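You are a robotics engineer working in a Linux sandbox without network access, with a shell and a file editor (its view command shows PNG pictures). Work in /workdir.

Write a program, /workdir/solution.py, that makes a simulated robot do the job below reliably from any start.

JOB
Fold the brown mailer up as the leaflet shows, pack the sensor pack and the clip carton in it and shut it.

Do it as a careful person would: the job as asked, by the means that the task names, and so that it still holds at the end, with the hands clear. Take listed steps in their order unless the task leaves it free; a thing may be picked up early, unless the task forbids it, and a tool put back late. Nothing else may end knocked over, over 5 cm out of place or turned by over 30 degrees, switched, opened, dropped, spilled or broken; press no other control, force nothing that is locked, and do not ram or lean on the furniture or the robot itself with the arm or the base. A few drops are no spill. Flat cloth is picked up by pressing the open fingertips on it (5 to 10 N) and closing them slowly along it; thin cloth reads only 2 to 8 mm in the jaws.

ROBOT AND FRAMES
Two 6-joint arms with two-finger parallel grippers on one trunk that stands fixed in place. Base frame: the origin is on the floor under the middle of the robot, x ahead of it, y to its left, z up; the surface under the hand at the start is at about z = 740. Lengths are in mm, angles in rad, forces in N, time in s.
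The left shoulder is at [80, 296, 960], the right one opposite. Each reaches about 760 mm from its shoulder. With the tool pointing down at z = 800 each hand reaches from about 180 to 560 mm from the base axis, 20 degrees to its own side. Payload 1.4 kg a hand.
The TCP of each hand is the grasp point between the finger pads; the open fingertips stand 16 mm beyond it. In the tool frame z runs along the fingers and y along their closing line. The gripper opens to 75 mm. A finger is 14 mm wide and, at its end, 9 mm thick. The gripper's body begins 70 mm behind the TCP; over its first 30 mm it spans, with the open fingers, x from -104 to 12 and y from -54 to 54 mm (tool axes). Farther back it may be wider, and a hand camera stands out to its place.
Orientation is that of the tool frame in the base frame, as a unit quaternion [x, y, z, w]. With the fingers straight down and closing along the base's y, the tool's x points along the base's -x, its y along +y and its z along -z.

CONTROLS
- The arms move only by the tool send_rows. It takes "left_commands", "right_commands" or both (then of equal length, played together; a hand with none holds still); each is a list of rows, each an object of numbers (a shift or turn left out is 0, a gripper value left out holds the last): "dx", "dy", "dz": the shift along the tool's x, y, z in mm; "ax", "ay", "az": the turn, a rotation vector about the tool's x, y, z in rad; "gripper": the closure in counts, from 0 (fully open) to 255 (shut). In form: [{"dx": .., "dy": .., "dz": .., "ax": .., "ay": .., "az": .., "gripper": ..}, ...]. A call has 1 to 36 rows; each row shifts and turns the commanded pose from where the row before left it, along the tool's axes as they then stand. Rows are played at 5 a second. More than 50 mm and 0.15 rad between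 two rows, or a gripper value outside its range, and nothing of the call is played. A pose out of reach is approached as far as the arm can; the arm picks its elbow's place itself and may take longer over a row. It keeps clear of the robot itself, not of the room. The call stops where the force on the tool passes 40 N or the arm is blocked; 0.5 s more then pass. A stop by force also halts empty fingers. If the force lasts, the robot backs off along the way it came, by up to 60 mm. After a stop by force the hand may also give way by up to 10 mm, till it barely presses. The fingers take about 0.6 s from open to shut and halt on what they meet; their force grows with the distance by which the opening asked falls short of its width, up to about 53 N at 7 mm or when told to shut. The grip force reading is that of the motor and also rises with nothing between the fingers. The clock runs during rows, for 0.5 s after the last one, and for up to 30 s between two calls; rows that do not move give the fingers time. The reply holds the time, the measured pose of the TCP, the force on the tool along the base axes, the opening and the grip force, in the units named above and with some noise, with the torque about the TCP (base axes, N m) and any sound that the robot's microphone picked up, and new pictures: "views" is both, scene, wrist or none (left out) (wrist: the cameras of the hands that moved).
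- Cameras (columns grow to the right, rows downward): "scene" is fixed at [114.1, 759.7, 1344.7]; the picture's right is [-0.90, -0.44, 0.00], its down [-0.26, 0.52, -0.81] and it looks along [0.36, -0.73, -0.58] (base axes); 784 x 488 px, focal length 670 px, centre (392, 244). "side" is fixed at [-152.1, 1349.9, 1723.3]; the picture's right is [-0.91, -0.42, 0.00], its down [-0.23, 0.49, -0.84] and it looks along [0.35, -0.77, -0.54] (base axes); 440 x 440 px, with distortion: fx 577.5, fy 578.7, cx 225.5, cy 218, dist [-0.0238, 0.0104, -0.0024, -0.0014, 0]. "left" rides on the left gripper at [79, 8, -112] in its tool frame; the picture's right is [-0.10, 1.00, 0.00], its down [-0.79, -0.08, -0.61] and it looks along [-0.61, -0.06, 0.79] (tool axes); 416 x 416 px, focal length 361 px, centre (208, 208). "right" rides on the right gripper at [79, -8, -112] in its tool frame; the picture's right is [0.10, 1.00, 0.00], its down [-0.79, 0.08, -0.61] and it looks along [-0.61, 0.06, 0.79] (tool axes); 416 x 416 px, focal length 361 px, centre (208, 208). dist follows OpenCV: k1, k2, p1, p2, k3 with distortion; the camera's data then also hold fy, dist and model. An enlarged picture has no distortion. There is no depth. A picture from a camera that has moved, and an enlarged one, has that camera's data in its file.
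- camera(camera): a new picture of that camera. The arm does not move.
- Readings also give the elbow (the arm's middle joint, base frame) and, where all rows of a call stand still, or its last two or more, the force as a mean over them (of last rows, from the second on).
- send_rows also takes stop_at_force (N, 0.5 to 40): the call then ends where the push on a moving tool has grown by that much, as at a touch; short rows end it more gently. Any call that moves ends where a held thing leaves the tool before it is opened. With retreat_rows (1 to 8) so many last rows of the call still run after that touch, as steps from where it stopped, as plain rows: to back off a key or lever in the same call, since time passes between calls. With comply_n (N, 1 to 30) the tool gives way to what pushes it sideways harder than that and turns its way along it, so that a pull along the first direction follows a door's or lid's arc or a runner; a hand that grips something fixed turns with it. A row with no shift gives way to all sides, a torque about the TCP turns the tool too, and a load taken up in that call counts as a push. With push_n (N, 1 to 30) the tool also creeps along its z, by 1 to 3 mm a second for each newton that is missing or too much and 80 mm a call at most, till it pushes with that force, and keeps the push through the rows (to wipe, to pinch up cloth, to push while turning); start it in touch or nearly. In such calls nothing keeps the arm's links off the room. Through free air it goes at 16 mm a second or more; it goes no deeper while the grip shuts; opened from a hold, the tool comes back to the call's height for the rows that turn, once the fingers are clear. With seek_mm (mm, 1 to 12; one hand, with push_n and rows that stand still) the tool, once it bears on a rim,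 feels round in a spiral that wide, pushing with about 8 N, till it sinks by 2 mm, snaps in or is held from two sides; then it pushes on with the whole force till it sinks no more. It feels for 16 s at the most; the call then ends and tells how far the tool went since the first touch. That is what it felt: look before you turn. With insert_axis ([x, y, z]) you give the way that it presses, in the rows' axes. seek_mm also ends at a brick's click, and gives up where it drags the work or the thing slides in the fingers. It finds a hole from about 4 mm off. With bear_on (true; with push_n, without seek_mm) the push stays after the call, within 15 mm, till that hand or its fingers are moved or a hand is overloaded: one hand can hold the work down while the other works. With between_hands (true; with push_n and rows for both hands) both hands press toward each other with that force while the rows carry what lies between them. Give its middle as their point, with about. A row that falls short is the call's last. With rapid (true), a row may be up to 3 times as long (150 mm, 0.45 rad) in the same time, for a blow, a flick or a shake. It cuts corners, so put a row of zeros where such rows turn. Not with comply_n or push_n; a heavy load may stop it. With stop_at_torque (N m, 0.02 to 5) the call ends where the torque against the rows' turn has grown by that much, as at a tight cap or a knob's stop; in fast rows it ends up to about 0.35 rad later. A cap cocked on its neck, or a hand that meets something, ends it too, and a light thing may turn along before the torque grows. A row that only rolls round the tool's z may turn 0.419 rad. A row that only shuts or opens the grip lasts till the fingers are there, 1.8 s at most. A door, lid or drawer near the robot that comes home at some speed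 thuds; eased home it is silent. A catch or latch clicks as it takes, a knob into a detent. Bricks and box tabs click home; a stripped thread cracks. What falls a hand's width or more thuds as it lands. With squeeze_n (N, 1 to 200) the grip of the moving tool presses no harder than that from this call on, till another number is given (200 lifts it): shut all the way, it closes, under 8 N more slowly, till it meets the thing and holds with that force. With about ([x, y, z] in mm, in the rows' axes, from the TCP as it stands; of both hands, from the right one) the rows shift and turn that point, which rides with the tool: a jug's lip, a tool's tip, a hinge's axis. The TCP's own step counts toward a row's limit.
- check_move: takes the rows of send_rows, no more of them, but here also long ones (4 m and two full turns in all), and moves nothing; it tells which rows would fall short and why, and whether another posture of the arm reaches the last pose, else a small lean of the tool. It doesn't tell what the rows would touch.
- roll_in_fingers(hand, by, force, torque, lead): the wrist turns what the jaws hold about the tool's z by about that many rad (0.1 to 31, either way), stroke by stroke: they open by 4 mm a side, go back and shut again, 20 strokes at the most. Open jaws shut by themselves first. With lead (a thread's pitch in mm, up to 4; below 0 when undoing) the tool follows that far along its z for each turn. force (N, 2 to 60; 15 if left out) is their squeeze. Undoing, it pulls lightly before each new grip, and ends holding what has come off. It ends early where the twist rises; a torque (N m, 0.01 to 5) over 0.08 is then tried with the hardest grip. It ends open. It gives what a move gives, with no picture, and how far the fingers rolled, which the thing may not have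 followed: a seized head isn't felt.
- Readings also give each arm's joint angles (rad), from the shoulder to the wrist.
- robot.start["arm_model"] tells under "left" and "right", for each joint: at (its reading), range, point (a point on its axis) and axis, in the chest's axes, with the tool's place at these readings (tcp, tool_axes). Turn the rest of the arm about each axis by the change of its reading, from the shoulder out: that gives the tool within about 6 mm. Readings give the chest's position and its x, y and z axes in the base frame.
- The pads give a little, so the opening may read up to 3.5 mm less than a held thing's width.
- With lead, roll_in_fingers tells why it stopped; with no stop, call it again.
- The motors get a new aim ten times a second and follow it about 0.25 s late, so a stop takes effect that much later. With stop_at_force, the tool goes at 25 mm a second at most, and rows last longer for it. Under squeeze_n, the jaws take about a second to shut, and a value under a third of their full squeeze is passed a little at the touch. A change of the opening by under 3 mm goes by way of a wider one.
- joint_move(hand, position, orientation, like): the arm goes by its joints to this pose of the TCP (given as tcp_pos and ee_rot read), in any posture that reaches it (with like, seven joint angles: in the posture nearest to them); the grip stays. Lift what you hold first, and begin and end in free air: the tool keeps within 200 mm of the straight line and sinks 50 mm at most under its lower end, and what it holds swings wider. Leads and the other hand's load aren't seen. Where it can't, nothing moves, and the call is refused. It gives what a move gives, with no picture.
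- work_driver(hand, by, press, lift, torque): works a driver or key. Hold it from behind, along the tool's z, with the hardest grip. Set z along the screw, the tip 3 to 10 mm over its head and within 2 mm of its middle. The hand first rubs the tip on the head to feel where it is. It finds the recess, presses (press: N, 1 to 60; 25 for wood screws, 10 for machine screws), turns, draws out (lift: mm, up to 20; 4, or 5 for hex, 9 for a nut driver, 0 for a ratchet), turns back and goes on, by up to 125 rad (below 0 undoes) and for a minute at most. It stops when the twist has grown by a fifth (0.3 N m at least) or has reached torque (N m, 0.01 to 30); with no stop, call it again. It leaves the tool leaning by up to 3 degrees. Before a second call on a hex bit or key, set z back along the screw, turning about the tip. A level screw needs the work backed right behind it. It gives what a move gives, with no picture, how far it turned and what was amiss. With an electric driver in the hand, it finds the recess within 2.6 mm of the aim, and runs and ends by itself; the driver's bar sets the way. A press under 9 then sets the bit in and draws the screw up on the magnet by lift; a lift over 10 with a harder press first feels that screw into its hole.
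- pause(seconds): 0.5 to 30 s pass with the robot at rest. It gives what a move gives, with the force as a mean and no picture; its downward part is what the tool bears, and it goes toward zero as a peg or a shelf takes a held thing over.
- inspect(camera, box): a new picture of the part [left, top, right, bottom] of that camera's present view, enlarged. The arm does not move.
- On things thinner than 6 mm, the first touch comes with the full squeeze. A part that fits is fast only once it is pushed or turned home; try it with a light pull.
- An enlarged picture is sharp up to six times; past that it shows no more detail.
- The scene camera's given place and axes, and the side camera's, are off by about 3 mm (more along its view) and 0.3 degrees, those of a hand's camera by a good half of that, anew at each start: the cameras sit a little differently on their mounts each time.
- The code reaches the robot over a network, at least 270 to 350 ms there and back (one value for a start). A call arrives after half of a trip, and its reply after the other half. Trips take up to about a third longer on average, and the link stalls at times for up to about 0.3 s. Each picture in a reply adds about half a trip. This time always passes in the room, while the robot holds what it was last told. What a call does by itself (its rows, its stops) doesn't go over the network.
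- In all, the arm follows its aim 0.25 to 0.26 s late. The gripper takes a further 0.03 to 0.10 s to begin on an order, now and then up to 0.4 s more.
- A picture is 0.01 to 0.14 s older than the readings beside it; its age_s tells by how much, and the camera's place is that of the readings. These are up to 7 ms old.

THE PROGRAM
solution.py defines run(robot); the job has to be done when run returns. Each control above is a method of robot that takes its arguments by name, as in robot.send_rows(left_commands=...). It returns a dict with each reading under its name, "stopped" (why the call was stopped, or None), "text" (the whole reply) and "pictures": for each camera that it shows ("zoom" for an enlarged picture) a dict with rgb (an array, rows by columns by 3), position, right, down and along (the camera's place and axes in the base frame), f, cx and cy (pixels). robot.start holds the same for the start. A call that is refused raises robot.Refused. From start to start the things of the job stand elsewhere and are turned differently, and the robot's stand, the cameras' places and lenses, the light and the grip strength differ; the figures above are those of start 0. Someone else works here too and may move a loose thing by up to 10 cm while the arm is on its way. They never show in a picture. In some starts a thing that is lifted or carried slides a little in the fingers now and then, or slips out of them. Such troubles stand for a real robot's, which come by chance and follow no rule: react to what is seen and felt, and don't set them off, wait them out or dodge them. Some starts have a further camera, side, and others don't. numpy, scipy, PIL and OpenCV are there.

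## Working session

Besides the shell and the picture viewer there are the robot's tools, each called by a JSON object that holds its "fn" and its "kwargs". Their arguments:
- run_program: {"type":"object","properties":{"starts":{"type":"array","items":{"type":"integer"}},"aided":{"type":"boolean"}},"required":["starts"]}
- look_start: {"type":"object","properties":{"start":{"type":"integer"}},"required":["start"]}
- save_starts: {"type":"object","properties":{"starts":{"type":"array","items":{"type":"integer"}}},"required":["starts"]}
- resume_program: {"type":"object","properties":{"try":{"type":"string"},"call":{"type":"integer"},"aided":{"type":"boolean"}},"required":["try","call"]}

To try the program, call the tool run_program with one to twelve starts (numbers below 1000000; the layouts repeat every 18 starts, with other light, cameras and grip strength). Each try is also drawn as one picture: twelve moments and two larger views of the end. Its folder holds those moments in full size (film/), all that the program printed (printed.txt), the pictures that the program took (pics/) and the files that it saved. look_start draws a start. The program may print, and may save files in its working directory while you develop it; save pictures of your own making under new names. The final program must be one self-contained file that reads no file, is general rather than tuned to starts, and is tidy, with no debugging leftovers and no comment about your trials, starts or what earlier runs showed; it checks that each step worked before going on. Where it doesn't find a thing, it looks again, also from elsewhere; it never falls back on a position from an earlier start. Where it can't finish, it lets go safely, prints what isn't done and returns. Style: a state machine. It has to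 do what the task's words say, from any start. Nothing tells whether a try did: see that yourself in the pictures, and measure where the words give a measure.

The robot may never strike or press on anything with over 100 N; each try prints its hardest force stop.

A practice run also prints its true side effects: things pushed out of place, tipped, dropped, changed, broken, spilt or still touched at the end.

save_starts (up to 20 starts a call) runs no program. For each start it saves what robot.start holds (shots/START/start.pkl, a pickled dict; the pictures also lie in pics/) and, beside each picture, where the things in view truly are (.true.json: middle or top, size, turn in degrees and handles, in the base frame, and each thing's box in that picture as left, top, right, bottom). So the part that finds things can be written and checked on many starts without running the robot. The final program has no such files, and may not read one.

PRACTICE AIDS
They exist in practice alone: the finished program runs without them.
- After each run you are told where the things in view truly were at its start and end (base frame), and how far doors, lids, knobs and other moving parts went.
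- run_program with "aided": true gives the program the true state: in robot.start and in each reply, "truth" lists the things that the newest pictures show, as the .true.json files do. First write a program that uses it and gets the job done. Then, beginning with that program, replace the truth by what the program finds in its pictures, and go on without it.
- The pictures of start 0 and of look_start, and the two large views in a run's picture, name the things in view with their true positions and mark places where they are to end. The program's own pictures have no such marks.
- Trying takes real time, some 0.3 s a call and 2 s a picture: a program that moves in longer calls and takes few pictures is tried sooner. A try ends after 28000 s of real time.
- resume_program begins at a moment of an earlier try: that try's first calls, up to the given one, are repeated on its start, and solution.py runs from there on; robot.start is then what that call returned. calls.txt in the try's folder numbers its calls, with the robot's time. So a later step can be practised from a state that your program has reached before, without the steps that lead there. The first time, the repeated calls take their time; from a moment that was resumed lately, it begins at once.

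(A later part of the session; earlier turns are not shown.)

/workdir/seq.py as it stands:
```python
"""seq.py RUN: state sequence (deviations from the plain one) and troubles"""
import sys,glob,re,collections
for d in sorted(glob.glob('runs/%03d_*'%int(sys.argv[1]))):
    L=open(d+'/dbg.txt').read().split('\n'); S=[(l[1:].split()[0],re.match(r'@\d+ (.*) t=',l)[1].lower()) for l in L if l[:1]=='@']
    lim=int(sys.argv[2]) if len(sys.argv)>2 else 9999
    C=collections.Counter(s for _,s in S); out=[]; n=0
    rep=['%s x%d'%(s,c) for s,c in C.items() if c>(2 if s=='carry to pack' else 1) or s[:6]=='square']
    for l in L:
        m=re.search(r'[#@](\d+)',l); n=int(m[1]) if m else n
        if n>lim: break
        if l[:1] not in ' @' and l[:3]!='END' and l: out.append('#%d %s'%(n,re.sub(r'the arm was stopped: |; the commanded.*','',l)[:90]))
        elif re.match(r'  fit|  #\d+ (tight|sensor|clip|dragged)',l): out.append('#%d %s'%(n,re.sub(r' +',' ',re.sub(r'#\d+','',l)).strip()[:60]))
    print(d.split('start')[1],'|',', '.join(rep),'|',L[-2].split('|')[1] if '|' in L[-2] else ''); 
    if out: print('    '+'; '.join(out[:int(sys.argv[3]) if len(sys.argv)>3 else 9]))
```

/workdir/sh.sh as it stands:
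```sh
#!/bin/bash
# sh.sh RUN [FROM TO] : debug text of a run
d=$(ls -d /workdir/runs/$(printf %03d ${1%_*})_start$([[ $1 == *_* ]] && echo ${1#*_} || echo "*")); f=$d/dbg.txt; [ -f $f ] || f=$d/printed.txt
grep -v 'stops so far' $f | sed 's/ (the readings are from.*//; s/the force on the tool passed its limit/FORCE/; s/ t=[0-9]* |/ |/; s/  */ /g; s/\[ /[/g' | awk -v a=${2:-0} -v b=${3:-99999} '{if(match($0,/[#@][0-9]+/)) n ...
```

{"fn": "run_program", "kwargs": {"starts": [56,61,63,66,67,68,70,71,60,69], "aided": true}}

```text
start 56: the program ran to its end; ended at 2137 s after 770 calls; force stops 0; side effects: none; picture: runs/067_start56/film.png
truly, at the start (base frame, mm): brown mailer middle [440.0, 150.0, 741.0], turned -114.0 degrees; sensor pack middle [463.0, 444.0, 748.0], turned 76.0 degrees; brown mailer inside top [444.0, 148.0, 742.0], turned -114.0 degrees; clip carton middle [571.0, -158.0, 748.0], turned -128.0 degrees; brown mailer left front ear middle [409.0, 280.0, 741.0], turned to -0.0 degrees (shut 90.0, open 0.0); brown mailer left inner wall middle [511.0, 312.0, 741.0], turned to 0.0 degrees (shut 90.0, open 0.0); brown mailer left wall top middle [498.0, 284.0, 741.0], turned to 0.0 degrees (shut 90.0, open 0.0)
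truly, at the end (base frame, mm): brown mailer right wall top middle [384.0, -88.0, 799.0], turned to 88.8 degrees (shut 90.0, open 0.0); brown mailer right outer wall middle [383.0, -90.0, 770.0], turned to 89.5 degrees (shut 90.0, open 0.0); brown mailer left wall top middle [391.0, 80.0, 799.0], turned to 87.7 degrees (shut 90.0, open 0.0); brown mailer right lid wing middle [384.0, -82.0, 775.0], turned to 89.0 degrees (shut 90.0, open 0.0); brown mailer right inner wall middle [384.0, -85.0, 771.0], turned to 90.5 degrees (shut 90.0, open 0.0); brown mailer left outer wall middle [391.0, 82.0, 770.0], turned to 89.5 degrees (shut 90.0, open 0.0); brown mailer left inner wall middle [391.0, 77.0, 771.0], turned to 91.6 degrees (shut 90.0, open 0.0); brown mailer lid middle [389.0, -4.0, 797.0], turned to 92.2 degrees (shut 90.0, open 0.0); brown mailer front wall middle [334.0, -2.0, 770.0], turned to 90.6 degrees (shut 90.0, open 0.0); brown mailer tuck flap middle [336.0, -2.0, 769.0], turned to 87.3 degrees (shut 90.0, open 0.0); brown mailer back wall middle [441.0, -7.0, 770.0], turned to 89.9 degrees (shut 90.0, open 0.0)
truly, parts that move: brown mailer left front ear turns from 90 (shut) to 0 (open) degrees: -0 at the start, -10.6 to 167.1 on the way, 89.5 at the end; brown mailer left inner wall turns from 90 (shut) to 0 (open) degrees: 0 at the start, 0 to 106.4 on the way, 91.6 at the end; brown mailer left wall top turns from 90 (shut) to 0 (open) degrees: 0 at the start, 0 to 102.7 on the way, 87.7 at the end; brown mailer front wall turns from 90 (shut) to 0 (open) degrees: 0 at the start, -34.6 to 146.2 on the way, 90.6 at the end; brown mailer left outer wall turns from 90 (shut) to 0 (open) degrees: -0 at the start, -2.6 to 90.5 on the way, 89.5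 at the end; brown mailer right front ear turns from 90 (shut) to 0 (open) degrees: -0 at the start, -10.6 to 167.2 on the way, 89.5 at the end; brown mailer left back ear turns from 90 (shut) to 0 (open) degrees: 0 at the start, -38 to 158.1 on the way, 89.4 at the end; brown mailer right outer wall turns from 90 (shut) to 0 (open) degrees: -0 at the start, -3.5 to 90.8 on the way, 89.5 at the end
END #770 t=2136 cpu=60 real=7573..9188 | 386,-8,-93 f=91 b=90 lid=92 tuck=87 wR=89 wL=89

start 61: the program ran to its end; ended at 2372 s after 852 calls; force stops 0; side effects: none; picture: runs/067_start61/film.png
truly, at the start (base frame, mm): brown mailer middle [340.0, 151.0, 741.0], turned -169.0 degrees; sensor pack middle [365.0, 351.0, 748.0], turned -118.0 degrees; brown mailer inside top [341.0, 147.0, 742.0], turned -169.0 degrees; clip carton middle [319.0, -220.0, 748.0], turned -115.0 degrees; brown mailer right lid wing middle [275.0, -30.0, 741.0], turned to 0.0 degrees (shut 90.0, open 0.0); brown mailer front wall middle [324.0, 232.0, 741.0], turned to 0.0 degrees (shut 90.0, open 0.0); brown mailer right front ear middle [220.0, 210.0, 741.0], turned to -0.0 degrees (shut 90.0, open 0.0); brown mailer right back ear middle [251.0, 51.0, 741.0], turned to 0.0 degrees (shut 90.0, open 0.0); brown mailer lid middle [372.0, -9.0, 741.0], turned to -0.0 degrees (shut 90.0, open 0.0); brown mailer tuck flap middle [387.0, -86.0, 741.0], turned to -0.0 degrees (shut 90.0, open 0.0); brown mailer left front ear middle [429.0, 251.0, 741.0], turned to -0.0 degrees (shut 90.0, open 0.0); brown mailer back wall middle [356.0, 70.0, 741.0], turned to -0.0 degrees (shut 90.0, open 0.0); brown mailer right outer wall middle [227.0, 129.0, 741.0], turned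 to -0.0 degrees (shut 90.0, open 0.0); brown mailer right wall top middle [197.0, 123.0, 741.0], turned to -0.0 degrees (shut 90.0, open 0.0); brown mailer left outer wall middle [453.0, 174.0, 741.0], turned to -0.0 degrees (shut 90.0, open 0.0); brown mailer right inner wall middle [166.0, 117.0, 741.0], turned to -0.0 degrees (shut 90.0, open 0.0)
truly, at the end (base frame, mm): brown mailer right wall top middle [385.0, -91.0, 799.0], turned to 88.3 degrees (shut 90.0, open 0.0); brown mailer right outer wall middle [385.0, -93.0, 770.0], turned to 89.5 degrees (shut 90.0, open 0.0); brown mailer left wall top middle [381.0, 76.0, 799.0], turned to 89.7 degrees (shut 90.0, open 0.0); brown mailer right lid wing middle [386.0, -85.0, 775.0], turned to 89.0 degrees (shut 90.0, open 0.0); brown mailer right inner wall middle [385.0, -88.0, 771.0], turned to 91.0 degrees (shut 90.0, open 0.0); brown mailer left outer wall middle [381.0, 79.0, 770.0], turned to 89.5 degrees (shut 90.0, open 0.0); brown mailer left inner wall middle [382.0, 74.0, 771.0], turned to 89.6 degrees (shut 90.0, open 0.0); brown mailer left lid wing middle [382.0, 71.0, 775.0], turned to 89.0 degrees (shut 90.0, open 0.0); brown mailer lid middle [385.0, -7.0, 797.0], turned to 92.3 degrees (shut 90.0, open 0.0); brown mailer front wall middle [330.0, -8.0, 770.0], turned to 90.6 degrees (shut 90.0, open 0.0); brown mailer tuck flap middle [332.0, -8.0, 769.0], turned to 87.2 degrees (shut 90.0, open 0.0); brown mailer back wall middle [437.0, -6.0, 770.0], turned to 89.9 degrees (shut 90.0, open 0.0)
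truly, parts that move: brown mailer right lid wing turns from 90 (shut) to 0 (open) degrees: 0 at the start, -1.4 to 123.3 on the way, 89 at the end; brown mailer front wall turns from 90 (shut) to 0 (open) degrees: 0 at the start, -34.4 to 145.3 on the way, 90.6 at the end; brown mailer right front ear turns from 90 (shut) to 0 (open) degrees: -0 at the start, -8.7 to 165.9 on the way, 89.4 at the end; brown mailer right back ear turns from 90 (shut) to 0 (open) degrees: 0 at the start, -38.6 to 156.4 on the way, 89.4 at the end; brown mailer lid turns from 90 (shut) to 0 (open) degrees: -0 at the start, -81.8 to 98 on the way, 92.3 at the end; brown mailer tuck flap turns from 90 (shut) to 0 (open) degrees: -0 at the start, -3.4 to 111 on the way, 87.2 at the end; brown mailer left front ear turns from 90 (shut) to 0 (open) degrees: -0 at the start, -8.7 to 164.6 on the way, 89.4 at the end; brown mailer back wall turns from 90 (shut) to 0 (open) degrees: -0 at the start, -0 to 152.5 on the way, 89.9 at the end
END #852 t=2370 cpu=65 real=7577..9369 | 385,-9,-89 f=91 b=90 lid=92 tuck=87 wR=89 wL=89

start 63: the program ran to its end; ended at 2193 s after 764 calls; force stops 0; side effects: none; picture: runs/067_start63/film.png
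truly, at the start (base frame, mm): brown mailer middle [396.0, -50.0, 741.0], turned -159.0 degrees; sensor pack middle [300.0, 172.0, 748.0], turned -24.0 degrees; brown mailer inside top [397.0, -54.0, 742.0], turned -159.0 degrees; clip carton middle [319.0, -425.0, 748.0], turned -141.0 degrees; brown mailer right lid wing middle [364.0, -240.0, 741.0], turned to 0.0 degrees (shut 90.0, open 0.0); brown mailer right back ear middle [326.0, -165.0, 741.0], turned to 0.0 degrees (shut 90.0, open 0.0); brown mailer lid middle [455.0, -203.0, 741.0], turned to -0.0 degrees (shut 90.0, open 0.0); brown mailer back wall middle [426.0, -127.0, 741.0], turned to -0.0 degrees (shut 90.0, open 0.0); brown mailer tuck flap middle [484.0, -276.0, 741.0], turned to -0.0 degrees (shut 90.0, open 0.0); brown mailer right outer wall middle [288.0, -93.0, 741.0], turned to -0.0 degrees (shut 90.0, open 0.0); brown mailer right wall top middle [259.0, -104.0, 741.0], turned to 0.0 degrees (shut 90.0, open 0.0); brown mailer right inner wall middle [231.0, -115.0, 741.0], turned to 0.0 degrees (shut 90.0, open 0.0); brown mailer left lid wing middle [548.0, -168.0, 741.0], turned to 0.0 degrees (shut 90.0, open 0.0); brown mailer left back ear middle [525.0, -87.0, 741.0], turned to 0.0 degrees (shut 90.0, open 0.0); brown mailer right front ear middle [266.0, -14.0, 741.0], turned to -0.0 degrees (shut 90.0, open 0.0); brown mailer front wall middle [365.0, 26.0, 741.0], turned to 0.0 degrees (shut 90.0, open 0.0)
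truly, at the end (base frame, mm): brown mailer right wall top middle [388.0, -98.0, 799.0], turned to 88.4 degrees (shut 90.0, open 0.0); brown mailer right outer wall middle [388.0, -100.0, 770.0], turned to 89.5 degrees (shut 90.0, open 0.0); brown mailer right inner wall middle [388.0, -95.0, 771.0], turned to 90.9 degrees (shut 90.0, open 0.0); brown mailer left wall top middle [391.0, 69.0, 799.0], turned to 87.8 degrees (shut 90.0, open 0.0); brown mailer left outer wall middle [392.0, 72.0, 770.0], turned to 89.5 degrees (shut 90.0, open 0.0); brown mailer left inner wall middle [391.0, 67.0, 771.0], turned to 91.5 degrees (shut 90.0, open 0.0); brown mailer left lid wing middle [392.0, 64.0, 775.0], turned to 89.0 degrees (shut 90.0, open 0.0); brown mailer lid middle [391.0, -14.0, 797.0], turned to 92.5 degrees (shut 90.0, open 0.0); brown mailer front wall middle [337.0, -13.0, 770.0], turned to 90.8 degrees (shut 90.0, open 0.0); brown mailer tuck flap middle [339.0, -13.0, 769.0], turned to 87.0 degrees (shut 90.0, open 0.0); brown mailer back wall middle [443.0, -15.0, 770.0], turned to 89.7 degrees (shut 90.0, open 0.0)
truly, parts that move: brown mailer right lid wing turns from 90 (shut) to 0 (open) degrees: 0 at the start, -1.4 to 122.2 on the way, 89 at the end; brown mailer right back ear turns from 90 (shut) to 0 (open) degrees: 0 at the start, -41.1 to 155.1 on the way, 89.4 at the end; brown mailer lid turns from 90 (shut) to 0 (open) degrees: -0 at the start, -80.3 to 98 on the way, 92.5 at the end; brown mailer back wall turns from 90 (shut) to 0 (open) degrees: -0 at the start, -0 to 153.1 on the way, 89.7 at the end; brown mailer tuck flap turns from 90 (shut) to 0 (open) degrees: -0 at the start, -5 to 112.6 on the way, 87 at the end; brown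 mailer right outer wall turns from 90 (shut) to 0 (open) degrees: -0 at the start, -3.1 to 90.6 on the way, 89.5 at the end; brown mailer right wall top turns from 90 (shut) to 0 (open) degrees: 0 at the start, 0 to 102.1 on the way, 88.4 at the end; brown mailer right inner wall turns from 90 (shut) to 0 (open) degrees: 0 at the start, 0 to 106.7 on the way, 90.9 at the end
END #764 t=2192 cpu=60 real=7524..9188 | 390,-12,-91 f=91 b=90 lid=92 tuck=87 wR=89 wL=89

start 66: the program ran to its end; ended at 2179 s after 766 calls; force stops 0; side effects: none; picture: runs/067_start66/film.png
truly, at the start (base frame, mm): brown mailer middle [343.0, 117.0, 741.0], turned -140.0 degrees; sensor pack middle [293.0, 345.0, 748.0], turned 77.0 degrees; brown mailer inside top [346.0, 114.0, 742.0], turned -140.0 degrees; clip carton middle [546.0, -271.0, 748.0], turned -59.0 degrees; brown mailer right lid wing middle [372.0, -74.0, 741.0], turned to 0.0 degrees (shut 90.0, open 0.0); brown mailer left front ear middle [374.0, 247.0, 741.0], turned to -0.0 degrees (shut 90.0, open 0.0); brown mailer right back ear middle [312.0, -14.0, 741.0], turned to 0.0 degrees (shut 90.0, open 0.0); brown mailer left wall top middle [456.0, 210.0, 741.0], turned to 0.0 degrees (shut 90.0, open 0.0); brown mailer left outer wall middle [432.0, 190.0, 741.0], turned to -0.0 degrees (shut 90.0, open 0.0); brown mailer left inner wall middle [480.0, 230.0, 741.0], turned to 0.0 degrees (shut 90.0, open 0.0); brown mailer right wall top middle [231.0, 24.0, 741.0], turned to -0.0 degrees (shut 90.0, open 0.0); brown mailer right inner wall middle [207.0, 4.0, 741.0], turned to 0.0 degrees (shut 90.0, open 0.0); brown mailer right outer wall middle [255.0, 43.0, 741.0], turned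 to -0.0 degrees (shut 90.0, open 0.0); brown mailer lid middle [448.0, -10.0, 741.0], turned to -0.0 degrees (shut 90.0, open 0.0); brown mailer front wall middle [291.0, 180.0, 741.0], turned to 0.0 degrees (shut 90.0, open 0.0); brown mailer back wall middle [396.0, 53.0, 741.0], turned to -0.0 degrees (shut 90.0, open 0.0)
truly, at the end (base frame, mm): brown mailer right wall top middle [386.0, -88.0, 799.0], turned to 89.6 degrees (shut 90.0, open 0.0); brown mailer left wall top middle [390.0, 80.0, 799.0], turned to 87.9 degrees (shut 90.0, open 0.0); brown mailer right outer wall middle [386.0, -90.0, 770.0], turned to 89.5 degrees (shut 90.0, open 0.0); brown mailer right lid wing middle [385.0, -82.0, 775.0], turned to 89.0 degrees (shut 90.0, open 0.0); brown mailer right inner wall middle [386.0, -85.0, 771.0], turned to 89.7 degrees (shut 90.0, open 0.0); brown mailer left outer wall middle [390.0, 82.0, 770.0], turned to 89.5 degrees (shut 90.0, open 0.0); brown mailer left inner wall middle [390.0, 77.0, 771.0], turned to 91.3 degrees (shut 90.0, open 0.0); brown mailer lid middle [388.0, -4.0, 797.0], turned to 90.9 degrees (shut 90.0, open 0.0); brown mailer front wall middle [333.0, -3.0, 770.0], turned to 88.2 degrees (shut 90.0, open 0.0); brown mailer tuck flap middle [336.0, -3.0, 769.0], turned to 88.6 degrees (shut 90.0, open 0.0); brown mailer back wall middle [441.0, -5.0, 770.0], turned to 91.3 degrees (shut 90.0, open 0.0)
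truly, parts that move: brown mailer right lid wing turns from 90 (shut) to 0 (open) degrees: 0 at the start, -1.4 to 121.9 on the way, 89 at the end; brown mailer left front ear turns from 90 (shut) to 0 (open) degrees: -0 at the start, -11.4 to 164.6 on the way, 89.5 at the end; brown mailer right back ear turns from 90 (shut) to 0 (open) degrees: 0 at the start, -19.2 to 156.6 on the way, 89.5 at the end; brown mailer left wall top turns from 90 (shut) to 0 (open) degrees: 0 at the start, 0 to 101.5 on the way, 87.9 at the end; brown mailer left outer wall turns from 90 (shut) to 0 (open) degrees: -0 at the start, -1.9 to 90.4 on the way, 89.5 at the end; brown mailer left inner wall turns from 90 (shut) to 0 (open) degrees: 0 at the start, 0 to 107.3 on the way, 91.3 at the end; brown mailer right wall top turns from 90 (shut) to 0 (open) degrees: -0 at the start, -0 to 102.6 on the way, 89.6 at the end; brown mailer right inner wall turns from 90 (shut) to 0 (open) degrees: 0 at the start, 0 to 107.5 on the way, 89.7 at the end
END #766 t=2177 cpu=60 real=7552..9198 | 390,-4,-91 f=88 b=91 lid=91 tuck=89 wR=89 wL=89

start 67: the program ran to its end; ended at 2268 s after 822 calls; force stops 0; side effects: none; picture: runs/067_start67/film.png
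truly, at the start (base frame, mm): brown mailer middle [481.0, -60.0, 741.0], turned 11.0 degrees; sensor pack middle [446.0, 373.0, 748.0], turned -16.0 degrees; brown mailer inside top [481.0, -56.0, 742.0], turned 11.0 degrees; clip carton middle [400.0, -306.0, 748.0], turned -127.0 degrees; brown mailer left lid wing middle [352.0, 83.0, 741.0], turned to 0.0 degrees (shut 90.0, open 0.0); brown mailer left front ear middle [393.0, -160.0, 741.0], turned to -0.0 degrees (shut 90.0, open 0.0); brown mailer left back ear middle [361.0, -1.0, 741.0], turned to 0.0 degrees (shut 90.0, open 0.0); brown mailer left inner wall middle [308.0, -94.0, 741.0], turned to -0.0 degrees (shut 90.0, open 0.0); brown mailer left wall top middle [338.0, -88.0, 741.0], turned to -0.0 degrees (shut 90.0, open 0.0); brown mailer left outer wall middle [369.0, -82.0, 741.0], turned to -0.0 degrees (shut 90.0, open 0.0); brown mailer lid middle [449.0, 101.0, 741.0], turned to -0.0 degrees (shut 90.0, open 0.0); brown mailer tuck flap middle [434.0, 178.0, 741.0], turned to -0.0 degrees (shut 90.0, open 0.0); brown mailer back wall middle [465.0, 21.0, 741.0], turned to -0.0 degrees (shut 90.0, open 0.0); brown mailer front wall middle [498.0, -140.0, 741.0], turned to 0.0 degrees (shut 90.0, open 0.0); brown mailer right lid wing middle [546.0, 122.0, 741.0], turned to 0.0 degrees (shut 90.0, open 0.0); brown mailer right back ear middle [570.0, 41.0, 741.0], turned to 0.0 degrees (shut 90.0, open 0.0)
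truly, at the end (base frame, mm): brown mailer right wall top middle [386.0, -89.0, 799.0], turned to 87.5 degrees (shut 90.0, open 0.0); brown mailer left wall top middle [393.0, 78.0, 799.0], turned to 87.8 degrees (shut 90.0, open 0.0); brown mailer right outer wall middle [386.0, -91.0, 770.0], turned to 89.5 degrees (shut 90.0, open 0.0); brown mailer right inner wall middle [386.0, -86.0, 771.0], turned to 91.8 degrees (shut 90.0, open 0.0); brown mailer left outer wall middle [393.0, 81.0, 770.0], turned to 89.5 degrees (shut 90.0, open 0.0); brown mailer left inner wall middle [393.0, 75.0, 771.0], turned to 91.4 degrees (shut 90.0, open 0.0); brown mailer lid middle [389.0, -5.0, 797.0], turned to 90.9 degrees (shut 90.0, open 0.0); brown mailer front wall middle [335.0, -3.0, 770.0], turned to 87.8 degrees (shut 90.0, open 0.0); brown mailer tuck flap middle [338.0, -3.0, 769.0], turned to 88.6 degrees (shut 90.0, open 0.0); brown mailer back wall middle [442.0, -8.0, 770.0], turned to 91.3 degrees (shut 90.0, open 0.0)
truly, parts that move: brown mailer left lid wing turns from 90 (shut) to 0 (open) degrees: 0 at the start, -2.1 to 120.5 on the way, 89 at the end; brown mailer left front ear turns from 90 (shut) to 0 (open) degrees: -0 at the start, -10.8 to 167 on the way, 89.5 at the end; brown mailer left back ear turns from 90 (shut) to 0 (open) degrees: 0 at the start, -34.1 to 157.6 on the way, 89.5 at the end; brown mailer left inner wall turns from 90 (shut) to 0 (open) degrees: -0 at the start, -0 to 107.7 on the way, 91.4 at the end; brown mailer left wall top turns from 90 (shut) to 0 (open) degrees: -0 at the start, -0.1 to 102.8 on the way, 87.8 at the end; brown mailer left outer wall turns from 90 (shut) to 0 (open) degrees: -0 at the start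, -3.3 to 90.5 on the way, 89.5 at the end; brown mailer lid turns from 90 (shut) to 0 (open) degrees: -0 at the start, -80.2 to 91 on the way, 90.9 at the end; brown mailer tuck flap turns from 90 (shut) to 0 (open) degrees: -0 at the start, -2.2 to 112.9 on the way, 88.6 at the end
END #822 t=2267 cpu=62 real=7548..9265 | 390,-2,-92 f=88 b=91 lid=91 tuck=89 wR=89 wL=89

start 68: the program ran to its end; ended at 2297 s after 838 calls; force stops 1, the hardest at 40 N; side effects: none; picture: runs/067_start68/film.png
truly, at the start (base frame, mm): brown mailer middle [503.0, 77.0, 741.0], turned -158.0 degrees; sensor pack middle [426.0, 360.0, 748.0], turned -101.0 degrees; brown mailer inside top [504.0, 73.0, 742.0], turned -158.0 degrees; clip carton middle [430.0, -294.0, 748.0], turned 168.0 degrees; brown mailer right front ear middle [374.0, 112.0, 741.0], turned to -0.0 degrees (shut 90.0, open 0.0); brown mailer right inner wall middle [339.0, 10.0, 741.0], turned to 0.0 degrees (shut 90.0, open 0.0); brown mailer right wall top middle [367.0, 22.0, 741.0], turned to 0.0 degrees (shut 90.0, open 0.0); brown mailer right outer wall middle [396.0, 34.0, 741.0], turned to -0.0 degrees (shut 90.0, open 0.0); brown mailer front wall middle [472.0, 153.0, 741.0], turned to 0.0 degrees (shut 90.0, open 0.0); brown mailer right back ear middle [434.0, -38.0, 741.0], turned to 0.0 degrees (shut 90.0, open 0.0); brown mailer left front ear middle [572.0, 191.0, 741.0], turned to -0.0 degrees (shut 90.0, open 0.0); brown mailer back wall middle [534.0, 0.0, 741.0], turned to -0.0 degrees (shut 90.0, open 0.0); brown mailer left outer wall middle [610.0, 119.0, 741.0], turned to -0.0 degrees (shut 90.0, open 0.0); brown mailer right lid wing middle [473.0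, -114.0, 741.0], turned to 0.0 degrees (shut 90.0, open 0.0); brown mailer left wall top middle [639.0, 131.0, 741.0], turned to 0.0 degrees (shut 90.0, open 0.0); brown mailer lid middle [564.0, -76.0, 741.0], turned to -0.0 degrees (shut 90.0, open 0.0)
truly, at the end (base frame, mm): brown mailer right wall top middle [380.0, -89.0, 799.0], turned to 88.5 degrees (shut 90.0, open 0.0); brown mailer left wall top middle [392.0, 78.0, 799.0], turned to 88.9 degrees (shut 90.0, open 0.0); brown mailer right outer wall middle [379.0, -91.0, 770.0], turned to 89.5 degrees (shut 90.0, open 0.0); brown mailer right inner wall middle [380.0, -86.0, 771.0], turned to 90.8 degrees (shut 90.0, open 0.0); brown mailer left outer wall middle [392.0, 81.0, 770.0], turned to 89.5 degrees (shut 90.0, open 0.0); brown mailer left inner wall middle [392.0, 75.0, 771.0], turned to 90.3 degrees (shut 90.0, open 0.0); brown mailer lid middle [387.0, -5.0, 797.0], turned to 92.3 degrees (shut 90.0, open 0.0); brown mailer front wall middle [333.0, -1.0, 770.0], turned to 90.7 degrees (shut 90.0, open 0.0); brown mailer tuck flap middle [335.0, -2.0, 769.0], turned to 87.2 degrees (shut 90.0, open 0.0); brown mailer back wall middle [439.0, -9.0, 770.0], turned to 89.9 degrees (shut 90.0, open 0.0)
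truly, parts that move: brown mailer right front ear turns from 90 (shut) to 0 (open) degrees: -0 at the start, -12.4 to 172 on the way, 89.5 at the end; brown mailer right inner wall turns from 90 (shut) to 0 (open) degrees: 0 at the start, 0 to 107 on the way, 90.8 at the end; brown mailer right wall top turns from 90 (shut) to 0 (open) degrees: 0 at the start, 0 to 102.3 on the way, 88.5 at the end; brown mailer right outer wall turns from 90 (shut) to 0 (open) degrees: -0 at the start, -3.2 to 90.7 on the way, 89.5 at the end; brown mailer front wall turns from 90 (shut) to 0 (open) degrees: 0 at the start, -37.3 to 147 on the way, 90.7 at the end; brown mailer right back ear turns from 90 (shut) to 0 (open) degrees: 0 at the start, -34.3 to 153.5 on the way, 89.4 at the end; brown mailer left front ear turns from 90 (shut) to 0 (open) degrees: -0 at the start, -12.4 to 165.3 on the way, 89.4 at the end; brown mailer back wall turns from 90 (shut) to 0 (open) degrees: -0 at the start, -0 to 151.6 on the way, 89.9 at the end
END #838 t=2296 cpu=64 real=7549..9286 | 386,-5,-94 f=91 b=90 lid=92 tuck=87 wR=89 wL=89

start 70: the program ran to its end; ended at 2153 s after 771 calls; force stops 0; side effects: none; picture: runs/067_start70/film.png
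truly, at the start (base frame, mm): brown mailer middle [325.0, 67.0, 741.0], turned -59.0 degrees; sensor pack middle [532.0, 208.0, 750.0], turned -51.0 degrees; brown mailer inside top [328.0, 69.0, 742.0], turned -59.0 degrees; clip carton middle [479.0, -207.0, 748.0], turned -144.0 degrees; brown mailer left lid wing middle [414.0, 238.0, 741.0], turned to 0.0 degrees (shut 90.0, open 0.0); brown mailer left inner wall middle [232.0, 218.0, 741.0], turned to 0.0 degrees (shut 90.0, open 0.0); brown mailer left back ear middle [338.0, 201.0, 741.0], turned to 0.0 degrees (shut 90.0, open 0.0); brown mailer left wall top middle [248.0, 192.0, 741.0], turned to 0.0 degrees (shut 90.0, open 0.0); brown mailer right front ear middle [311.0, -66.0, 741.0], turned to -0.0 degrees (shut 90.0, open 0.0); brown mailer right inner wall middle [417.0, -84.0, 741.0], turned to -0.0 degrees (shut 90.0, open 0.0); brown mailer left outer wall middle [265.0, 165.0, 741.0], turned to 0.0 degrees (shut 90.0, open 0.0)
truly, at the end (base frame, mm): brown mailer right wall top middle [383.0, -87.0, 799.0], turned to 89.0 degrees (shut 90.0, open 0.0); brown mailer left wall top middle [388.0, 80.0, 799.0], turned to 87.9 degrees (shut 90.0, open 0.0); brown mailer right outer wall middle [383.0, -90.0, 770.0], turned to 89.5 degrees (shut 90.0, open 0.0); brown mailer right lid wing middle [383.0, -81.0, 775.0], turned to 89.0 degrees (shut 90.0, open 0.0); brown mailer right inner wall middle [384.0, -84.0, 771.0], turned to 90.3 degrees (shut 90.0, open 0.0); brown mailer left outer wall middle [388.0, 82.0, 770.0], turned to 89.5 degrees (shut 90.0, open 0.0); brown mailer left inner wall middle [388.0, 77.0, 771.0], turned to 91.4 degrees (shut 90.0, open 0.0); brown mailer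 lid middle [386.0, -4.0, 797.0], turned to 91.2 degrees (shut 90.0, open 0.0); brown mailer front wall middle [332.0, -2.0, 770.0], turned to 88.2 degrees (shut 90.0, open 0.0); brown mailer tuck flap middle [334.0, -2.0, 769.0], turned to 88.3 degrees (shut 90.0, open 0.0); brown mailer back wall middle [439.0, -5.0, 770.0], turned to 91.1 degrees (shut 90.0, open 0.0)
truly, parts that move: brown mailer left lid wing turns from 90 (shut) to 0 (open) degrees: 0 at the start, -1.8 to 121.2 on the way, 89 at the end; brown mailer left inner wall turns from 90 (shut) to 0 (open) degrees: 0 at the start, 0 to 106.4 on the way, 91.4 at the end; brown mailer left back ear turns from 90 (shut) to 0 (open) degrees: 0 at the start, -34 to 159.9 on the way, 89.5 at the end; brown mailer left wall top turns from 90 (shut) to 0 (open) degrees: 0 at the start, 0 to 101.7 on the way, 87.9 at the end; brown mailer right front ear turns from 90 (shut) to 0 (open) degrees: -0 at the start, -12.7 to 164.9 on the way, 89.5 at the end; brown mailer right inner wall turns from 90 (shut) to 0 (open) degrees: -0 at the start, -0 to 108.1 on the way, 90.3 at the end; brown mailer left outer wall turns from 90 (shut) to 0 (open) degrees: 0 at the start, -2.6 to 90.1 on the way, 89.5 at the end; brown mailer left front ear turns from 90 (shut) to 0 (open) degrees: -0 at the start, -12.7 to 167.1 on the way, 89.5 at the end
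END #771 t=2152 cpu=63 real=7554..9217 | 386,-4,-92 f=88 b=91 lid=91 tuck=88 wR=89 wL=89

start 71: the program ran to its end; ended at 1230 s after 432 calls; force stops 1, the hardest at 40 N; side effects: none; picture: runs/067_start71/film.png
truly, at the start (base frame, mm): brown mailer middle [387.0, 68.0, 741.0], turned -149.0 degrees; sensor pack middle [382.0, 270.0, 748.0], turned -12.0 degrees; brown mailer inside top [389.0, 65.0, 742.0], turned -149.0 degrees; clip carton middle [284.0, -146.0, 748.0], turned -23.0 degrees; brown mailer right back ear middle [338.0, -56.0, 741.0], turned to 0.0 degrees (shut 90.0, open 0.0); brown mailer right lid wing middle [389.0, -124.0, 741.0], turned to 0.0 degrees (shut 90.0, open 0.0); brown mailer left front ear middle [436.0, 193.0, 741.0], turned to -0.0 degrees (shut 90.0, open 0.0); brown mailer right wall top middle [262.0, -8.0, 741.0], turned to 0.0 degrees (shut 90.0, open 0.0); brown mailer right outer wall middle [289.0, 8.0, 741.0], turned to -0.0 degrees (shut 90.0, open 0.0); brown mailer right inner wall middle [236.0, -24.0, 741.0], turned to 0.0 degrees (shut 90.0, open 0.0); brown mailer front wall middle [344.0, 138.0, 741.0], turned to 0.0 degrees (shut 90.0, open 0.0); brown mailer back wall middle [430.0, -2.0, 741.0], turned to -0.0 degrees (shut 90.0, open 0.0); brown mailer lid middle [472.0, -72.0, 741.0], turned to -0.0 degrees (shut 90.0, open 0.0); brown mailer left outer wall middle [485.0, 128.0, 741.0], turned to -0.0 degrees (shut 90.0, open 0.0); brown mailer left wall top middle [512.0, 145.0, 741.0], turned to 0.0 degrees (shut 90.0, open 0.0); brown mailer right front ear middle [254.0, 82.0, 741.0], turned to -0.0 degrees (shut 90.0, open 0.0)
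truly, at the end (base frame, mm): brown mailer middle [425.0, 15.0, 741.0], turned -93.0 degrees; sensor pack middle [410.0, 408.0, 748.0], turned 0.0 degrees; brown mailer inside top [429.0, 15.0, 742.0], turned -93.0 degrees; clip carton middle [409.0, -410.0, 748.0], turned 0.0 degrees; brown mailer left inner wall middle [436.0, 192.0, 741.0], turned to -0.0 degrees (shut 90.0, open 0.0); brown mailer left front ear middle [361.0, 126.0, 762.0], turned to -0.8 degrees (shut 90.0, open 0.0); brown mailer right inner wall middle [415.0, -162.0, 741.0], turned to -0.0 degrees (shut 90.0, open 0.0); brown mailer left wall top middle [434.0, 161.0, 741.0], turned to -0.1 degrees (shut 90.0, open 0.0); brown mailer right wall top middle [417.0, -131.0, 741.0], turned to -0.0 degrees (shut 90.0, open 0.0); brown mailer right front ear middle [349.0, -87.0, 763.0], turned to 3.8 degrees (shut 90.0, open 0.0); brown mailer left outer wall middle [432.0, 130.0, 741.0], turned to 0.1 degrees (shut 90.0, open 0.0); brown mailer right outer wall middle [418.0, -100.0, 741.0], turned to 0.0 degrees (shut 90.0, open 0.0); brown mailer left back ear middle [498.0, 117.0, 766.0], turned to -16.9 degrees (shut 90.0, open 0.0); brown mailer left lid wing middle [544.0, 107.0, 826.0], turned to 0.1 degrees (shut 90.0, open 0.0); brown mailer right back ear middle [458.0, -68.0, 773.0], turned to 95.2 degrees (shut 90.0, open 0.0); brown mailer right lid wing middle [532.0, -91.0, 826.0], turned to -0.2 degrees (shut 90.0, open 0.0)
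truly, parts that move: brown mailer right back ear turns from 90 (shut) to 0 (open) degrees: 0 at the start, -18.9 to 160.1 on the way, 95.2 at the end; brown mailer right lid wing turns from 90 (shut) to 0 (open) degrees: 0 at the start, -0.2 to 1.3 on the way, -0.2 at the end; brown mailer left front ear turns from 90 (shut) to 0 (open) degrees: -0 at the start, -7.3 to -0 on the way, -0.8 at the end; brown mailer right wall top turns from 90 (shut) to 0 (open) degrees: 0 at the start, 0 to 0 on the way, -0 at the end; brown mailer right outer wall turns from 90 (shut) to 0 (open) degrees: -0 at the start, -3.1 to 0.8 on the way, 0 at the end; brown mailer right inner wall turns from 90 (shut) to 0 (open) degrees: 0 at the start, 0 to 0 on the way, -0 at the end; brown mailer front wall turns from 90 (shut) to 0 (open) degrees: 0 at the start, -32.3 to 144.6 on the way, 51 at the end; brown mailer back wall turns from 90 (shut) to 0 (open) degrees: -0 at the start, -0.1 to 152.2 on the way, 76 at the end
END #432 t=1228 cpu=37 real=7525..8379 | 426,17,-93 f=51 b=76 lid=-44 feR=4 beR=95 beL=-17

start 60: the program ran to its end; ended at 2190 s after 795 calls; force stops 0; side effects: none; picture: runs/067_start60/film.png
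truly, at the start (base frame, mm): brown mailer middle [476.0, 143.0, 741.0], turned -163.0 degrees; sensor pack middle [477.0, 493.0, 748.0], turned 60.0 degrees; brown mailer inside top [477.0, 139.0, 742.0], turned -163.0 degrees; clip carton middle [556.0, -193.0, 748.0], turned -28.0 degrees; brown mailer right front ear middle [350.0, 190.0, 741.0], turned to -0.0 degrees (shut 90.0, open 0.0); brown mailer right outer wall middle [365.0, 110.0, 741.0], turned to -0.0 degrees (shut 90.0, open 0.0); brown mailer right wall top middle [335.0, 101.0, 741.0], turned to -0.0 degrees (shut 90.0, open 0.0); brown mailer front wall middle [452.0, 221.0, 741.0], turned to 0.0 degrees (shut 90.0, open 0.0); brown mailer right inner wall middle [306.0, 92.0, 741.0], turned to -0.0 degrees (shut 90.0, open 0.0); brown mailer right back ear middle [396.0, 35.0, 741.0], turned to 0.0 degrees (shut 90.0, open 0.0); brown mailer left front ear middle [555.0, 251.0, 741.0], turned to -0.0 degrees (shut 90.0, open 0.0); brown mailer back wall middle [499.0, 63.0, 741.0], turned to -0.0 degrees (shut 90.0, open 0.0); brown mailer left outer wall middle [586.0, 175.0, 741.0], turned to -0.0 degrees (shut 90.0, open 0.0); brown mailer right lid wing middle [428.0, -44.0, 741.0], turned to 0.0 degrees (shut 90.0, open 0.0); brown mailer left wall top middle [616.0, 184.0, 741.0], turned to 0.0 degrees (shut 90.0, open 0.0); brown mailer left back ear middle [601.0, 95.0, 741.0], turned to 0.0 degrees (shut 90.0, open 0.0)
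truly, at the end (base frame, mm): brown mailer middle [388.0, -2.0, 741.0], turned -90.0 degrees; brown mailer right wall top middle [388.0, -86.0, 799.0], turned to 90.1 degrees (shut 90.0, open 0.0); brown mailer left wall top middle [387.0, 81.0, 799.0], turned to 89.9 degrees (shut 90.0, open 0.0); brown mailer right outer wall middle [388.0, -89.0, 770.0], turned to 89.5 degrees (shut 90.0, open 0.0); brown mailer left outer wall middle [387.0, 84.0, 770.0], turned to 89.5 degrees (shut 90.0, open 0.0); brown mailer right lid wing middle [389.0, -80.0, 775.0], turned to 89.0 degrees (shut 90.0, open 0.0); brown mailer right inner wall middle [388.0, -83.0, 771.0], turned to 89.1 degrees (shut 90.0, open 0.0); brown mailer left inner wall middle [387.0, 78.0, 771.0], turned to 89.4 degrees (shut 90.0, open 0.0); brown mailer left lid wing middle [388.0, 75.0, 775.0], turned to 89.0 degrees (shut 90.0, open 0.0); brown mailer lid middle [389.0, -2.0, 797.0], turned to 92.1 degrees (shut 90.0, open 0.0); brown mailer front wall middle [334.0, -3.0, 770.0], turned to 90.4 degrees (shut 90.0, open 0.0); brown mailer tuck flap middle [336.0, -3.0, 769.0], turned to 87.4 degrees (shut 90.0, open 0.0); brown mailer back wall middle [441.0, -2.0, 770.0], turned to 90.1 degrees (shut 90.0, open 0.0)
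truly, parts that move: brown mailer right front ear turns from 90 (shut) to 0 (open) degrees: -0 at the start, -9.9 to 171.2 on the way, 89.5 at the end; brown mailer right outer wall turns from 90 (shut) to 0 (open) degrees: -0 at the start, -3.3 to 90.9 on the way, 89.5 at the end; brown mailer right wall top turns from 90 (shut) to 0 (open) degrees: -0 at the start, -0 to 102.8 on the way, 90.1 at the end; brown mailer front wall turns from 90 (shut) to 0 (open) degrees: 0 at the start, -37.3 to 145.9 on the way, 90.4 at the end; brown mailer right inner wall turns from 90 (shut) to 0 (open) degrees: -0 at the start, -0 to 108.3 on the way, 89.1 at the end; brown mailer right back ear turns from 90 (shut) to 0 (open) degrees: 0 at the start, -40.2 to 150.8 on the way, 89.4 at the end; brown mailer left front ear turns from 90 (shut) to 0 (open) degrees: -0 at the start, -9.9 to 167 on the way, 89.4 at the end; brown mailer back wall turns from 90 (shut) to 0 (open) degrees: -0 at the start, -0.1 to 152.9 on the way, 90.1 at the end
END #795 t=2188 cpu=73 real=7524..9182 | 388,-2,-90 f=90 b=90 lid=92 tuck=87 wR=89 wL=89

start 69: the program ran to its end; ended at 2362 s after 866 calls; force stops 0; side effects: none; picture: runs/067_start69/film.png
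truly, at the start (base frame, mm): brown mailer middle [326.0, 162.0, 741.0], turned -106.0 degrees; sensor pack middle [505.0, 366.0, 748.0], turned -17.0 degrees; brown mailer inside top [330.0, 161.0, 742.0], turned -106.0 degrees; clip carton middle [350.0, -263.0, 748.0], turned -56.0 degrees; brown mailer left front ear middle [278.0, 287.0, 741.0], turned to -0.0 degrees (shut 90.0, open 0.0); brown mailer left inner wall middle [375.0, 332.0, 741.0], turned to 0.0 degrees (shut 90.0, open 0.0); brown mailer left wall top middle [366.0, 302.0, 741.0], turned to 0.0 degrees (shut 90.0, open 0.0); brown mailer left outer wall middle [358.0, 272.0, 741.0], turned to -0.0 degrees (shut 90.0, open 0.0); brown mailer front wall middle [247.0, 184.0, 741.0], turned to 0.0 degrees (shut 90.0, open 0.0); brown mailer left back ear middle [433.0, 242.0, 741.0], turned to 0.0 degrees (shut 90.0, open 0.0)
truly, at the end (base frame, mm): brown mailer right wall top middle [388.0, -89.0, 799.0], turned to 88.3 degrees (shut 90.0, open 0.0); brown mailer left wall top middle [390.0, 79.0, 799.0], turned to 88.5 degrees (shut 90.0, open 0.0); brown mailer right outer wall middle [388.0, -91.0, 770.0], turned to 89.5 degrees (shut 90.0, open 0.0); brown mailer right inner wall middle [388.0, -86.0, 771.0], turned to 91.0 degrees (shut 90.0, open 0.0); brown mailer left outer wall middle [390.0, 81.0, 770.0], turned to 89.5 degrees (shut 90.0, open 0.0); brown mailer left inner wall middle [390.0, 76.0, 771.0], turned to 90.8 degrees (shut 90.0, open 0.0); brown mailer left lid wing middle [391.0, 73.0, 775.0], turned to 89.0 degrees (shut 90.0, open 0.0); brown mailer lid middle [391.0, -5.0, 797.0], turned to 92.9 degrees (shut 90.0, open 0.0); brown mailer front wall middle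 [336.0, -4.0, 770.0], turned to 91.3 degrees (shut 90.0, open 0.0); brown mailer tuck flap middle [338.0, -4.0, 769.0], turned to 86.5 degrees (shut 90.0, open 0.0); brown mailer back wall middle [443.0, -5.0, 770.0], turned to 89.2 degrees (shut 90.0, open 0.0)
truly, parts that move: brown mailer left front ear turns from 90 (shut) to 0 (open) degrees: -0 at the start, -9.3 to 164.6 on the way, 89.4 at the end; brown mailer left inner wall turns from 90 (shut) to 0 (open) degrees: 0 at the start, -0.1 to 107.9 on the way, 90.8 at the end; brown mailer left wall top turns from 90 (shut) to 0 (open) degrees: 0 at the start, 0 to 103 on the way, 88.5 at the end; brown mailer left outer wall turns from 90 (shut) to 0 (open) degrees: -0 at the start, -2.2 to 90.4 on the way, 89.5 at the end; brown mailer front wall turns from 90 (shut) to 0 (open) degrees: 0 at the start, -37.5 to 145.5 on the way, 91.3 at the end; brown mailer left back ear turns from 90 (shut) to 0 (open) degrees: 0 at the start, -36.7 to 160 on the way, 89.4 at the end; brown mailer back wall turns from 90 (shut) to 0 (open) degrees: -0 at the start, -0 to 152.1 on the way, 89.2 at the end; brown mailer left lid wing turns from 90 (shut) to 0 (open) degrees: 0 at the start, -2.4 to 120.7 on the way, 89 at the end
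END #866 t=2361 cpu=66 real=7524..9331 | 388,-7,-91 f=91 b=89 lid=93 tuck=86 wR=89 wL=89
```

```bash
cd /workdir; python3 seq.py 67 | cut -c1-330; W=190 ./sh.sh 67_71 | tail -50
```

```text
56 | square walls r x1, roll side r x2, square box x1 |  386,-8,-93 f=91 b=90 lid=92 tuck=87 wR=89 wL=89
    #154 fit q0.67 err [ 1. -0.8] -0.4; #414 roll side R: injected; #458 fit q0.90 err [-0.6 -0.9] -0.5 feR-5 beR+7 iR-25; #489 fit q0.91 err [-0.2 -0.6] -0.5 feR-5; #525 fit q0.91 err [-0.3 -0.7] -0.4 feR-5 beR-5 iR-24 feL+5 beL+5
60 | park clip carton x2, square walls r x1, roll side r x2, square box x1 |  388,-2,-90 f=90 b=90 lid=92 tuck=87 wR=89 wL=89
    #60 clip carton 0.49 err [0.5 1.7 0.5] -0; #74 park clip carton: the fingers missed the clip carton; #179 fit q0.64 err [ 0.1 -1. ] -0.2; #210 fit q0.64 err [-0.2 -0.5] -0.3; #239 fit q0.69 err [0.8 0. ] -0.3; #271 fit q0.66 err [ 0.7 -1.3] -0.0; #439 roll side R: injected; #483 fit q0.90 err [-1. 0.] -0.1 feR+5 beR+5; #514 
61 | pry front wall x2, raise front wall x2, square walls r x1, roll side r x2, square box x1 |  385,-9,-89 f=91 b=90 lid=92 tuck=87 wR=89 wL=89
    #497 roll side R: injected; #541 fit q0.85 err [ 0.8 -1. ] -0.6 feR-5 iR+6; #572 fit q0.85 err [ 0.9 -0.9] -0.7 feR-5 iR+7; #608 fit q0.86 err [ 1.1 -1.3] -0.7 feR-5 iR+7 feL+5 beL+5
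63 | square walls r x1, roll side l x2, square box x1 |  390,-12,-91 f=91 b=90 lid=92 tuck=87 wR=89 wL=89
    #417 fit q0.86 err [-0.8 -0.3] 0.2 feR+9 beR+7; #448 fit q0.86 err [-0.8 -0. ] 0.2 feR-6 beR+6; #481 roll side L: injected; #481 fit q0.86 err [-0.8 0.1] 0.5 feR+6 beR+6 iR+7 feL+6; #520 fit q0.87 err [-1. -0.6] 0.4 beR+6 iR+7 iL+7
66 | square walls r x1, roll side r x2 |  390,-4,-91 f=88 b=91 lid=91 tuck=89 wR=89 wL=89
    #446 roll side R: injected; #446 fit q0.89 err [-1.1 -1.2] -0.1 feR-5 beR-5; #480 fit q0.89 err [-0.9 -1.7] -0.1 feR-5; #511 fit q0.89 err [-0.9 -1.6] -0.1 feR-6; #547 fit q0.89 err [-1. -1.4] -0.2 feR-5; #710 fit q0.92 err [-1. -1.8] 0.0 wL+7; #732 fit q0.93 err [-0.6 -1.7] -0.6 wL+6; #750 fit q0.92 err [-0.1 -1.7] -0.5 tuc
67 | pry front wall x2, raise front wall x2, square walls r x1, roll side l x2 |  390,-2,-92 f=88 b=91 lid=91 tuck=89 wR=89 wL=89
    #268 fit q0.65 err [-1.4 0. ] 0.3; #297 fit q0.69 err [-1.6 0.4] -0.3; #329 fit q0.65 err [-1.4 -0.4] -0.3; #500 fit q0.87 err [ 0.1 -1.6] -0.5 feR+6; #531 fit q0.88 err [ 0.4 -1.4] -0.4 feR-6; #564 roll side L: injected; #564 fit q0.86 err [ 0.7 -0.6] -0.3 feR+6 beR+6 iR+7 feL+7; #603 fit q0.89 err [ 0.9 -1. ] -0.4 feR+5 be
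68 | pry front wall x2, raise front wall x2, square walls r x1, roll side l x2, square box x1 |  386,-5,-94 f=91 b=90 lid=92 tuck=87 wR=89 wL=89
    #502 fit q0.90 err [-1.1 -0.8] -0.2 feR+6 beR+5; #533 fit q0.90 err [-1. -0.6] -0.1 feR-6; #566 roll side L: injected; #566 fit q0.89 err [-0.6 -0.9] -0.3 feR+5 beR+5 feL+6 beL+6; #594 fit q0.90 err [-1. -0.8] -0.2 feR-5 feL+6 beL+6 iL+6; #820 fit q0.93 err [-0.2 -0.9] 0.1 tuck-5
69 | pry front wall x3, square walls r x1, roll side r x2, square walls l x1, square box x1 |  388,-7,-91 f=91 b=89 lid=93 tuck=86 wR=89 wL=89
    #135 dragged [199.3 45.8 2.6] err[-8.7 8.3 2.6] F[-2.3 3.4 2.5] g; #494 roll side R: injected; #494 fit q0.88 err [-1.2 -1.3] 0.1 feR+8; #555 fit q0.88 err [-0.9 -0.5] 0.1 feR-5; #622 fit q0.89 err [-0.2 -1.1] -0.4 feR-5 iR+7 iL+6
70 | square walls r x1, roll side l x2 |  386,-4,-92 f=88 b=91 lid=91 tuck=88 wR=89 wL=89
    #449 fit q0.85 err [ 1. -1.] -0.1 feR+8; #480 fit q0.85 err [ 1.2 -1. ] -0.2 feR-6; #513 roll side L: injected; #513 fit q0.87 err [ 0.8 -0.3] -0.4 feR+6 beR+6 iR-5 feL+7; #552 fit q0.88 err [ 1.6 -0.7] -0.4 beR+7 feL+9; #715 fit q0.89 err [ 0.4 -0.9] 0.3 wR+13; #737 fit q0.90 err [ 0.3 -0.8] 0.2 wR+12; #755 fit q0.90 err [ 
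71 | fold ears r x5 |  426,17,-93 f=51 b=76 lid=-44 feR=4 beR=95 beL=-17
@0 SURVEY | 387,68,-149 
 cal 0.76 err [0.5 2.6] 0.3
 cal 0.70 err [0.6 2.2] 0.4
 #56 quality 0.70 
@64 PARK SENSOR PACK | 388,70,-149 
 #69 pick left 0 25 
 #74 held [-96.9 -176.6 3.9] err[3.2 -0.8 -3.1] F[-0.6 0.6 1.3] g50 | 388,70,-149 
 #79 laid [-190.9 -281.5 6.5] err[3.4 -1.8 -2.5] F[0.5 -0.9 -0.3] g57 | 388,70,-149 
@98 PARK CLIP CARTON | 388,70,-149 
 #101 pick right 0 25 
 #106 held [200.7 130.3 3.8] err[3.4 0.4 -3.2] F[-1.4 0.2 0.5] g45 | 388,70,-149 
 #111 laid [231. 421.9 7.6] err[2.9 -1.2 -1.4] F[0.4 -0.5 0.7] g53 | 388,70,-149 
@130 PRY FRONT WALL | 388,70,-149 
 #130 plan left -35 [-18, 90, 0] 31 50 
 #130 holder -26 
 #130 plan right 55 [-18, 90, 0] 30 -26 
 #130 plan left -35 [35, 90, 0] 33 40 
 #137 edge -1.1 [-33. -109.1 -0.9] err[1.2 2.4 0.2] F[0.9 -5.8 2.9] g0 | 388,70,-149 
 #139 pried [-38.8 -70.3 41.9] err[-4.5 19. -2.5] F[1.9 -3.8 0.3] g0 | 388,70,-149 f=14
@157 RAISE FRONT WALL | 388,70,-149 f=14
 #157 plan left -35 [35, 90, 0] 33 40 
 #163 118 [-32.5 -30.1 41.2] err[2.2 4.2 2.6] F[-0.4 -2.9 1.3] g0 | 388,70,-149 f=117
@181 CARRY TO FOLD | 388,70,-149 f=60
 #181 carry left [-40, 180, 0] 11.8 
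 #186 pinched [-37.3 -52. 32. ] err[1.7 1.4 1. ] F[1.3 -3.6 0.9] g2 | 389,70,-149 f=89 z742.0 t1
@203 FOLD BACK WALL | 394,130,-180 f=60
 #208 pinched [-2.5 -52.6 33.4] err[-1.4 2.1 2.4] F[-0.3 -0.6 0.1] g2 | 393,128,-179 f=89
 #212 95 [-2.5 4. 139.8] err[-2.2 -11.6 2.3] F[-1.2 -3. 7.2] g2 | 393,80,-179 f=13 b=85 z794.0 t85
 #217 148 [-2.2 60.8 93.1] err[-1.3 4.2 8.2] F[-0.1 1.8 6.9] g2 | 393,29,-180 f=-32 b=143 lid=4 oR=-3 oL=-3 z774.0 t147
@237 LEAN LID BACK | 392,129,-180 f=56 b=67
 #244 tuck [0.1 121.5 166. ] err[-1.3 -1. 1.9] F[-0. -0.4 0.7] g1 | 392,129,-180 f=56 b=69
 #246 down [0.3 31. 147. ] err[-0.5 -2.7 10.2] F[0.7 2.3 7.6] g1 | 392,129,-180 f=56 b=152 lid=-75 tuck=-3 beL=-32
@267 FOLD FRONT WALL | 391,128,-180 f=56 b=83 lid=-43 beR=-19 beL=-19
 #278 front [-33.3 -29.1 16. ] err[1.7 -7.9 -4.8] F[2.1 -0.7 7.8] g0 | 391,127,-180 f=144 b=82 lid=-43 feR=-6 beR=-19 feL=-6 beL=-19
@294 CARRY TO PACK | 388,95,171 f=86 b=81 lid=-43 beR=-19 beL=-19
 #294 carry right [0, 180, 30] 11.6 
 #299 pinched [-0.7 -52.8 31.8] err[-0.5 -0.9 0.8] F[-2.3 -5.5 -0.2] g2 | 387,97,171 f=90 b=79 lid=-43 beR=-19 beL=-19
@316 FOLD EARS R | 420,2,-90 f=86 b=78 lid=-43 beR=-18 beL=-19
 #323 ear [52.9 45.9 19.7] err[-2.7 5.7 3.6] F[0.5 -2. -1.4] g0 | 421,2,-90 f=64 b=77 lid=-42 beR=160 beL=-19
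 >>#329 stopped in row 18 (left hand): FORCE at 40 N
 #331 ear [128.3 -85.2 8.9] err[61.4 -38.3 -7.1] F[21.8 -4.9 22.2] g0 | 426,12,-92 f=32 b=76 lid=-46 feR=2 beR=95 beL=-17
@351 FOLD EARS R | 426,12,-92 f=50 b=76 lid=-44 feR=8 beR=95 beL=-17
 #358 ear [129.9 -93.9 9.1] err[74.3 -51.8 -6.9] F[22.3 -4.3 26.7] g0 | 426,13,-92 f=32 b=76 lid=-44 feR=-2 beR=95 beL=-17
@378 FOLD EARS R | 426,13,-93 f=50 b=76 lid=-44 feR=4 beR=95 beL=-17
 #385 ear [129. -96. 9.5] err[71.8 -54.3 -6.5] F[22.7 -4.3 25.9] g0 | 426,15,-93 f=31 b=76 lid=-44 beR=95 beL=-17
@405 FOLD EARS R | 426,15,-93 f=52 b=76 lid=-44 feR=4 beR=95 beL=-17
 #412 ear [128.2 -96.9 9.8] err[71.2 -55. -6.3] F[22.3 -3.7 26.8] g0 | 426,17,-93 f=30 b=76 lid=-44 beR=95 beL=-17
@432 FOLD EARS R | 426,17,-93 f=51 b=76 lid=-44 feR=4 beR=95 beL=-17
END #432 t=1228 cpu=37 real=7525..8379 | 426,17,-93 f=51 b=76 lid=-44 feR=4 beR=95 beL=-17
```

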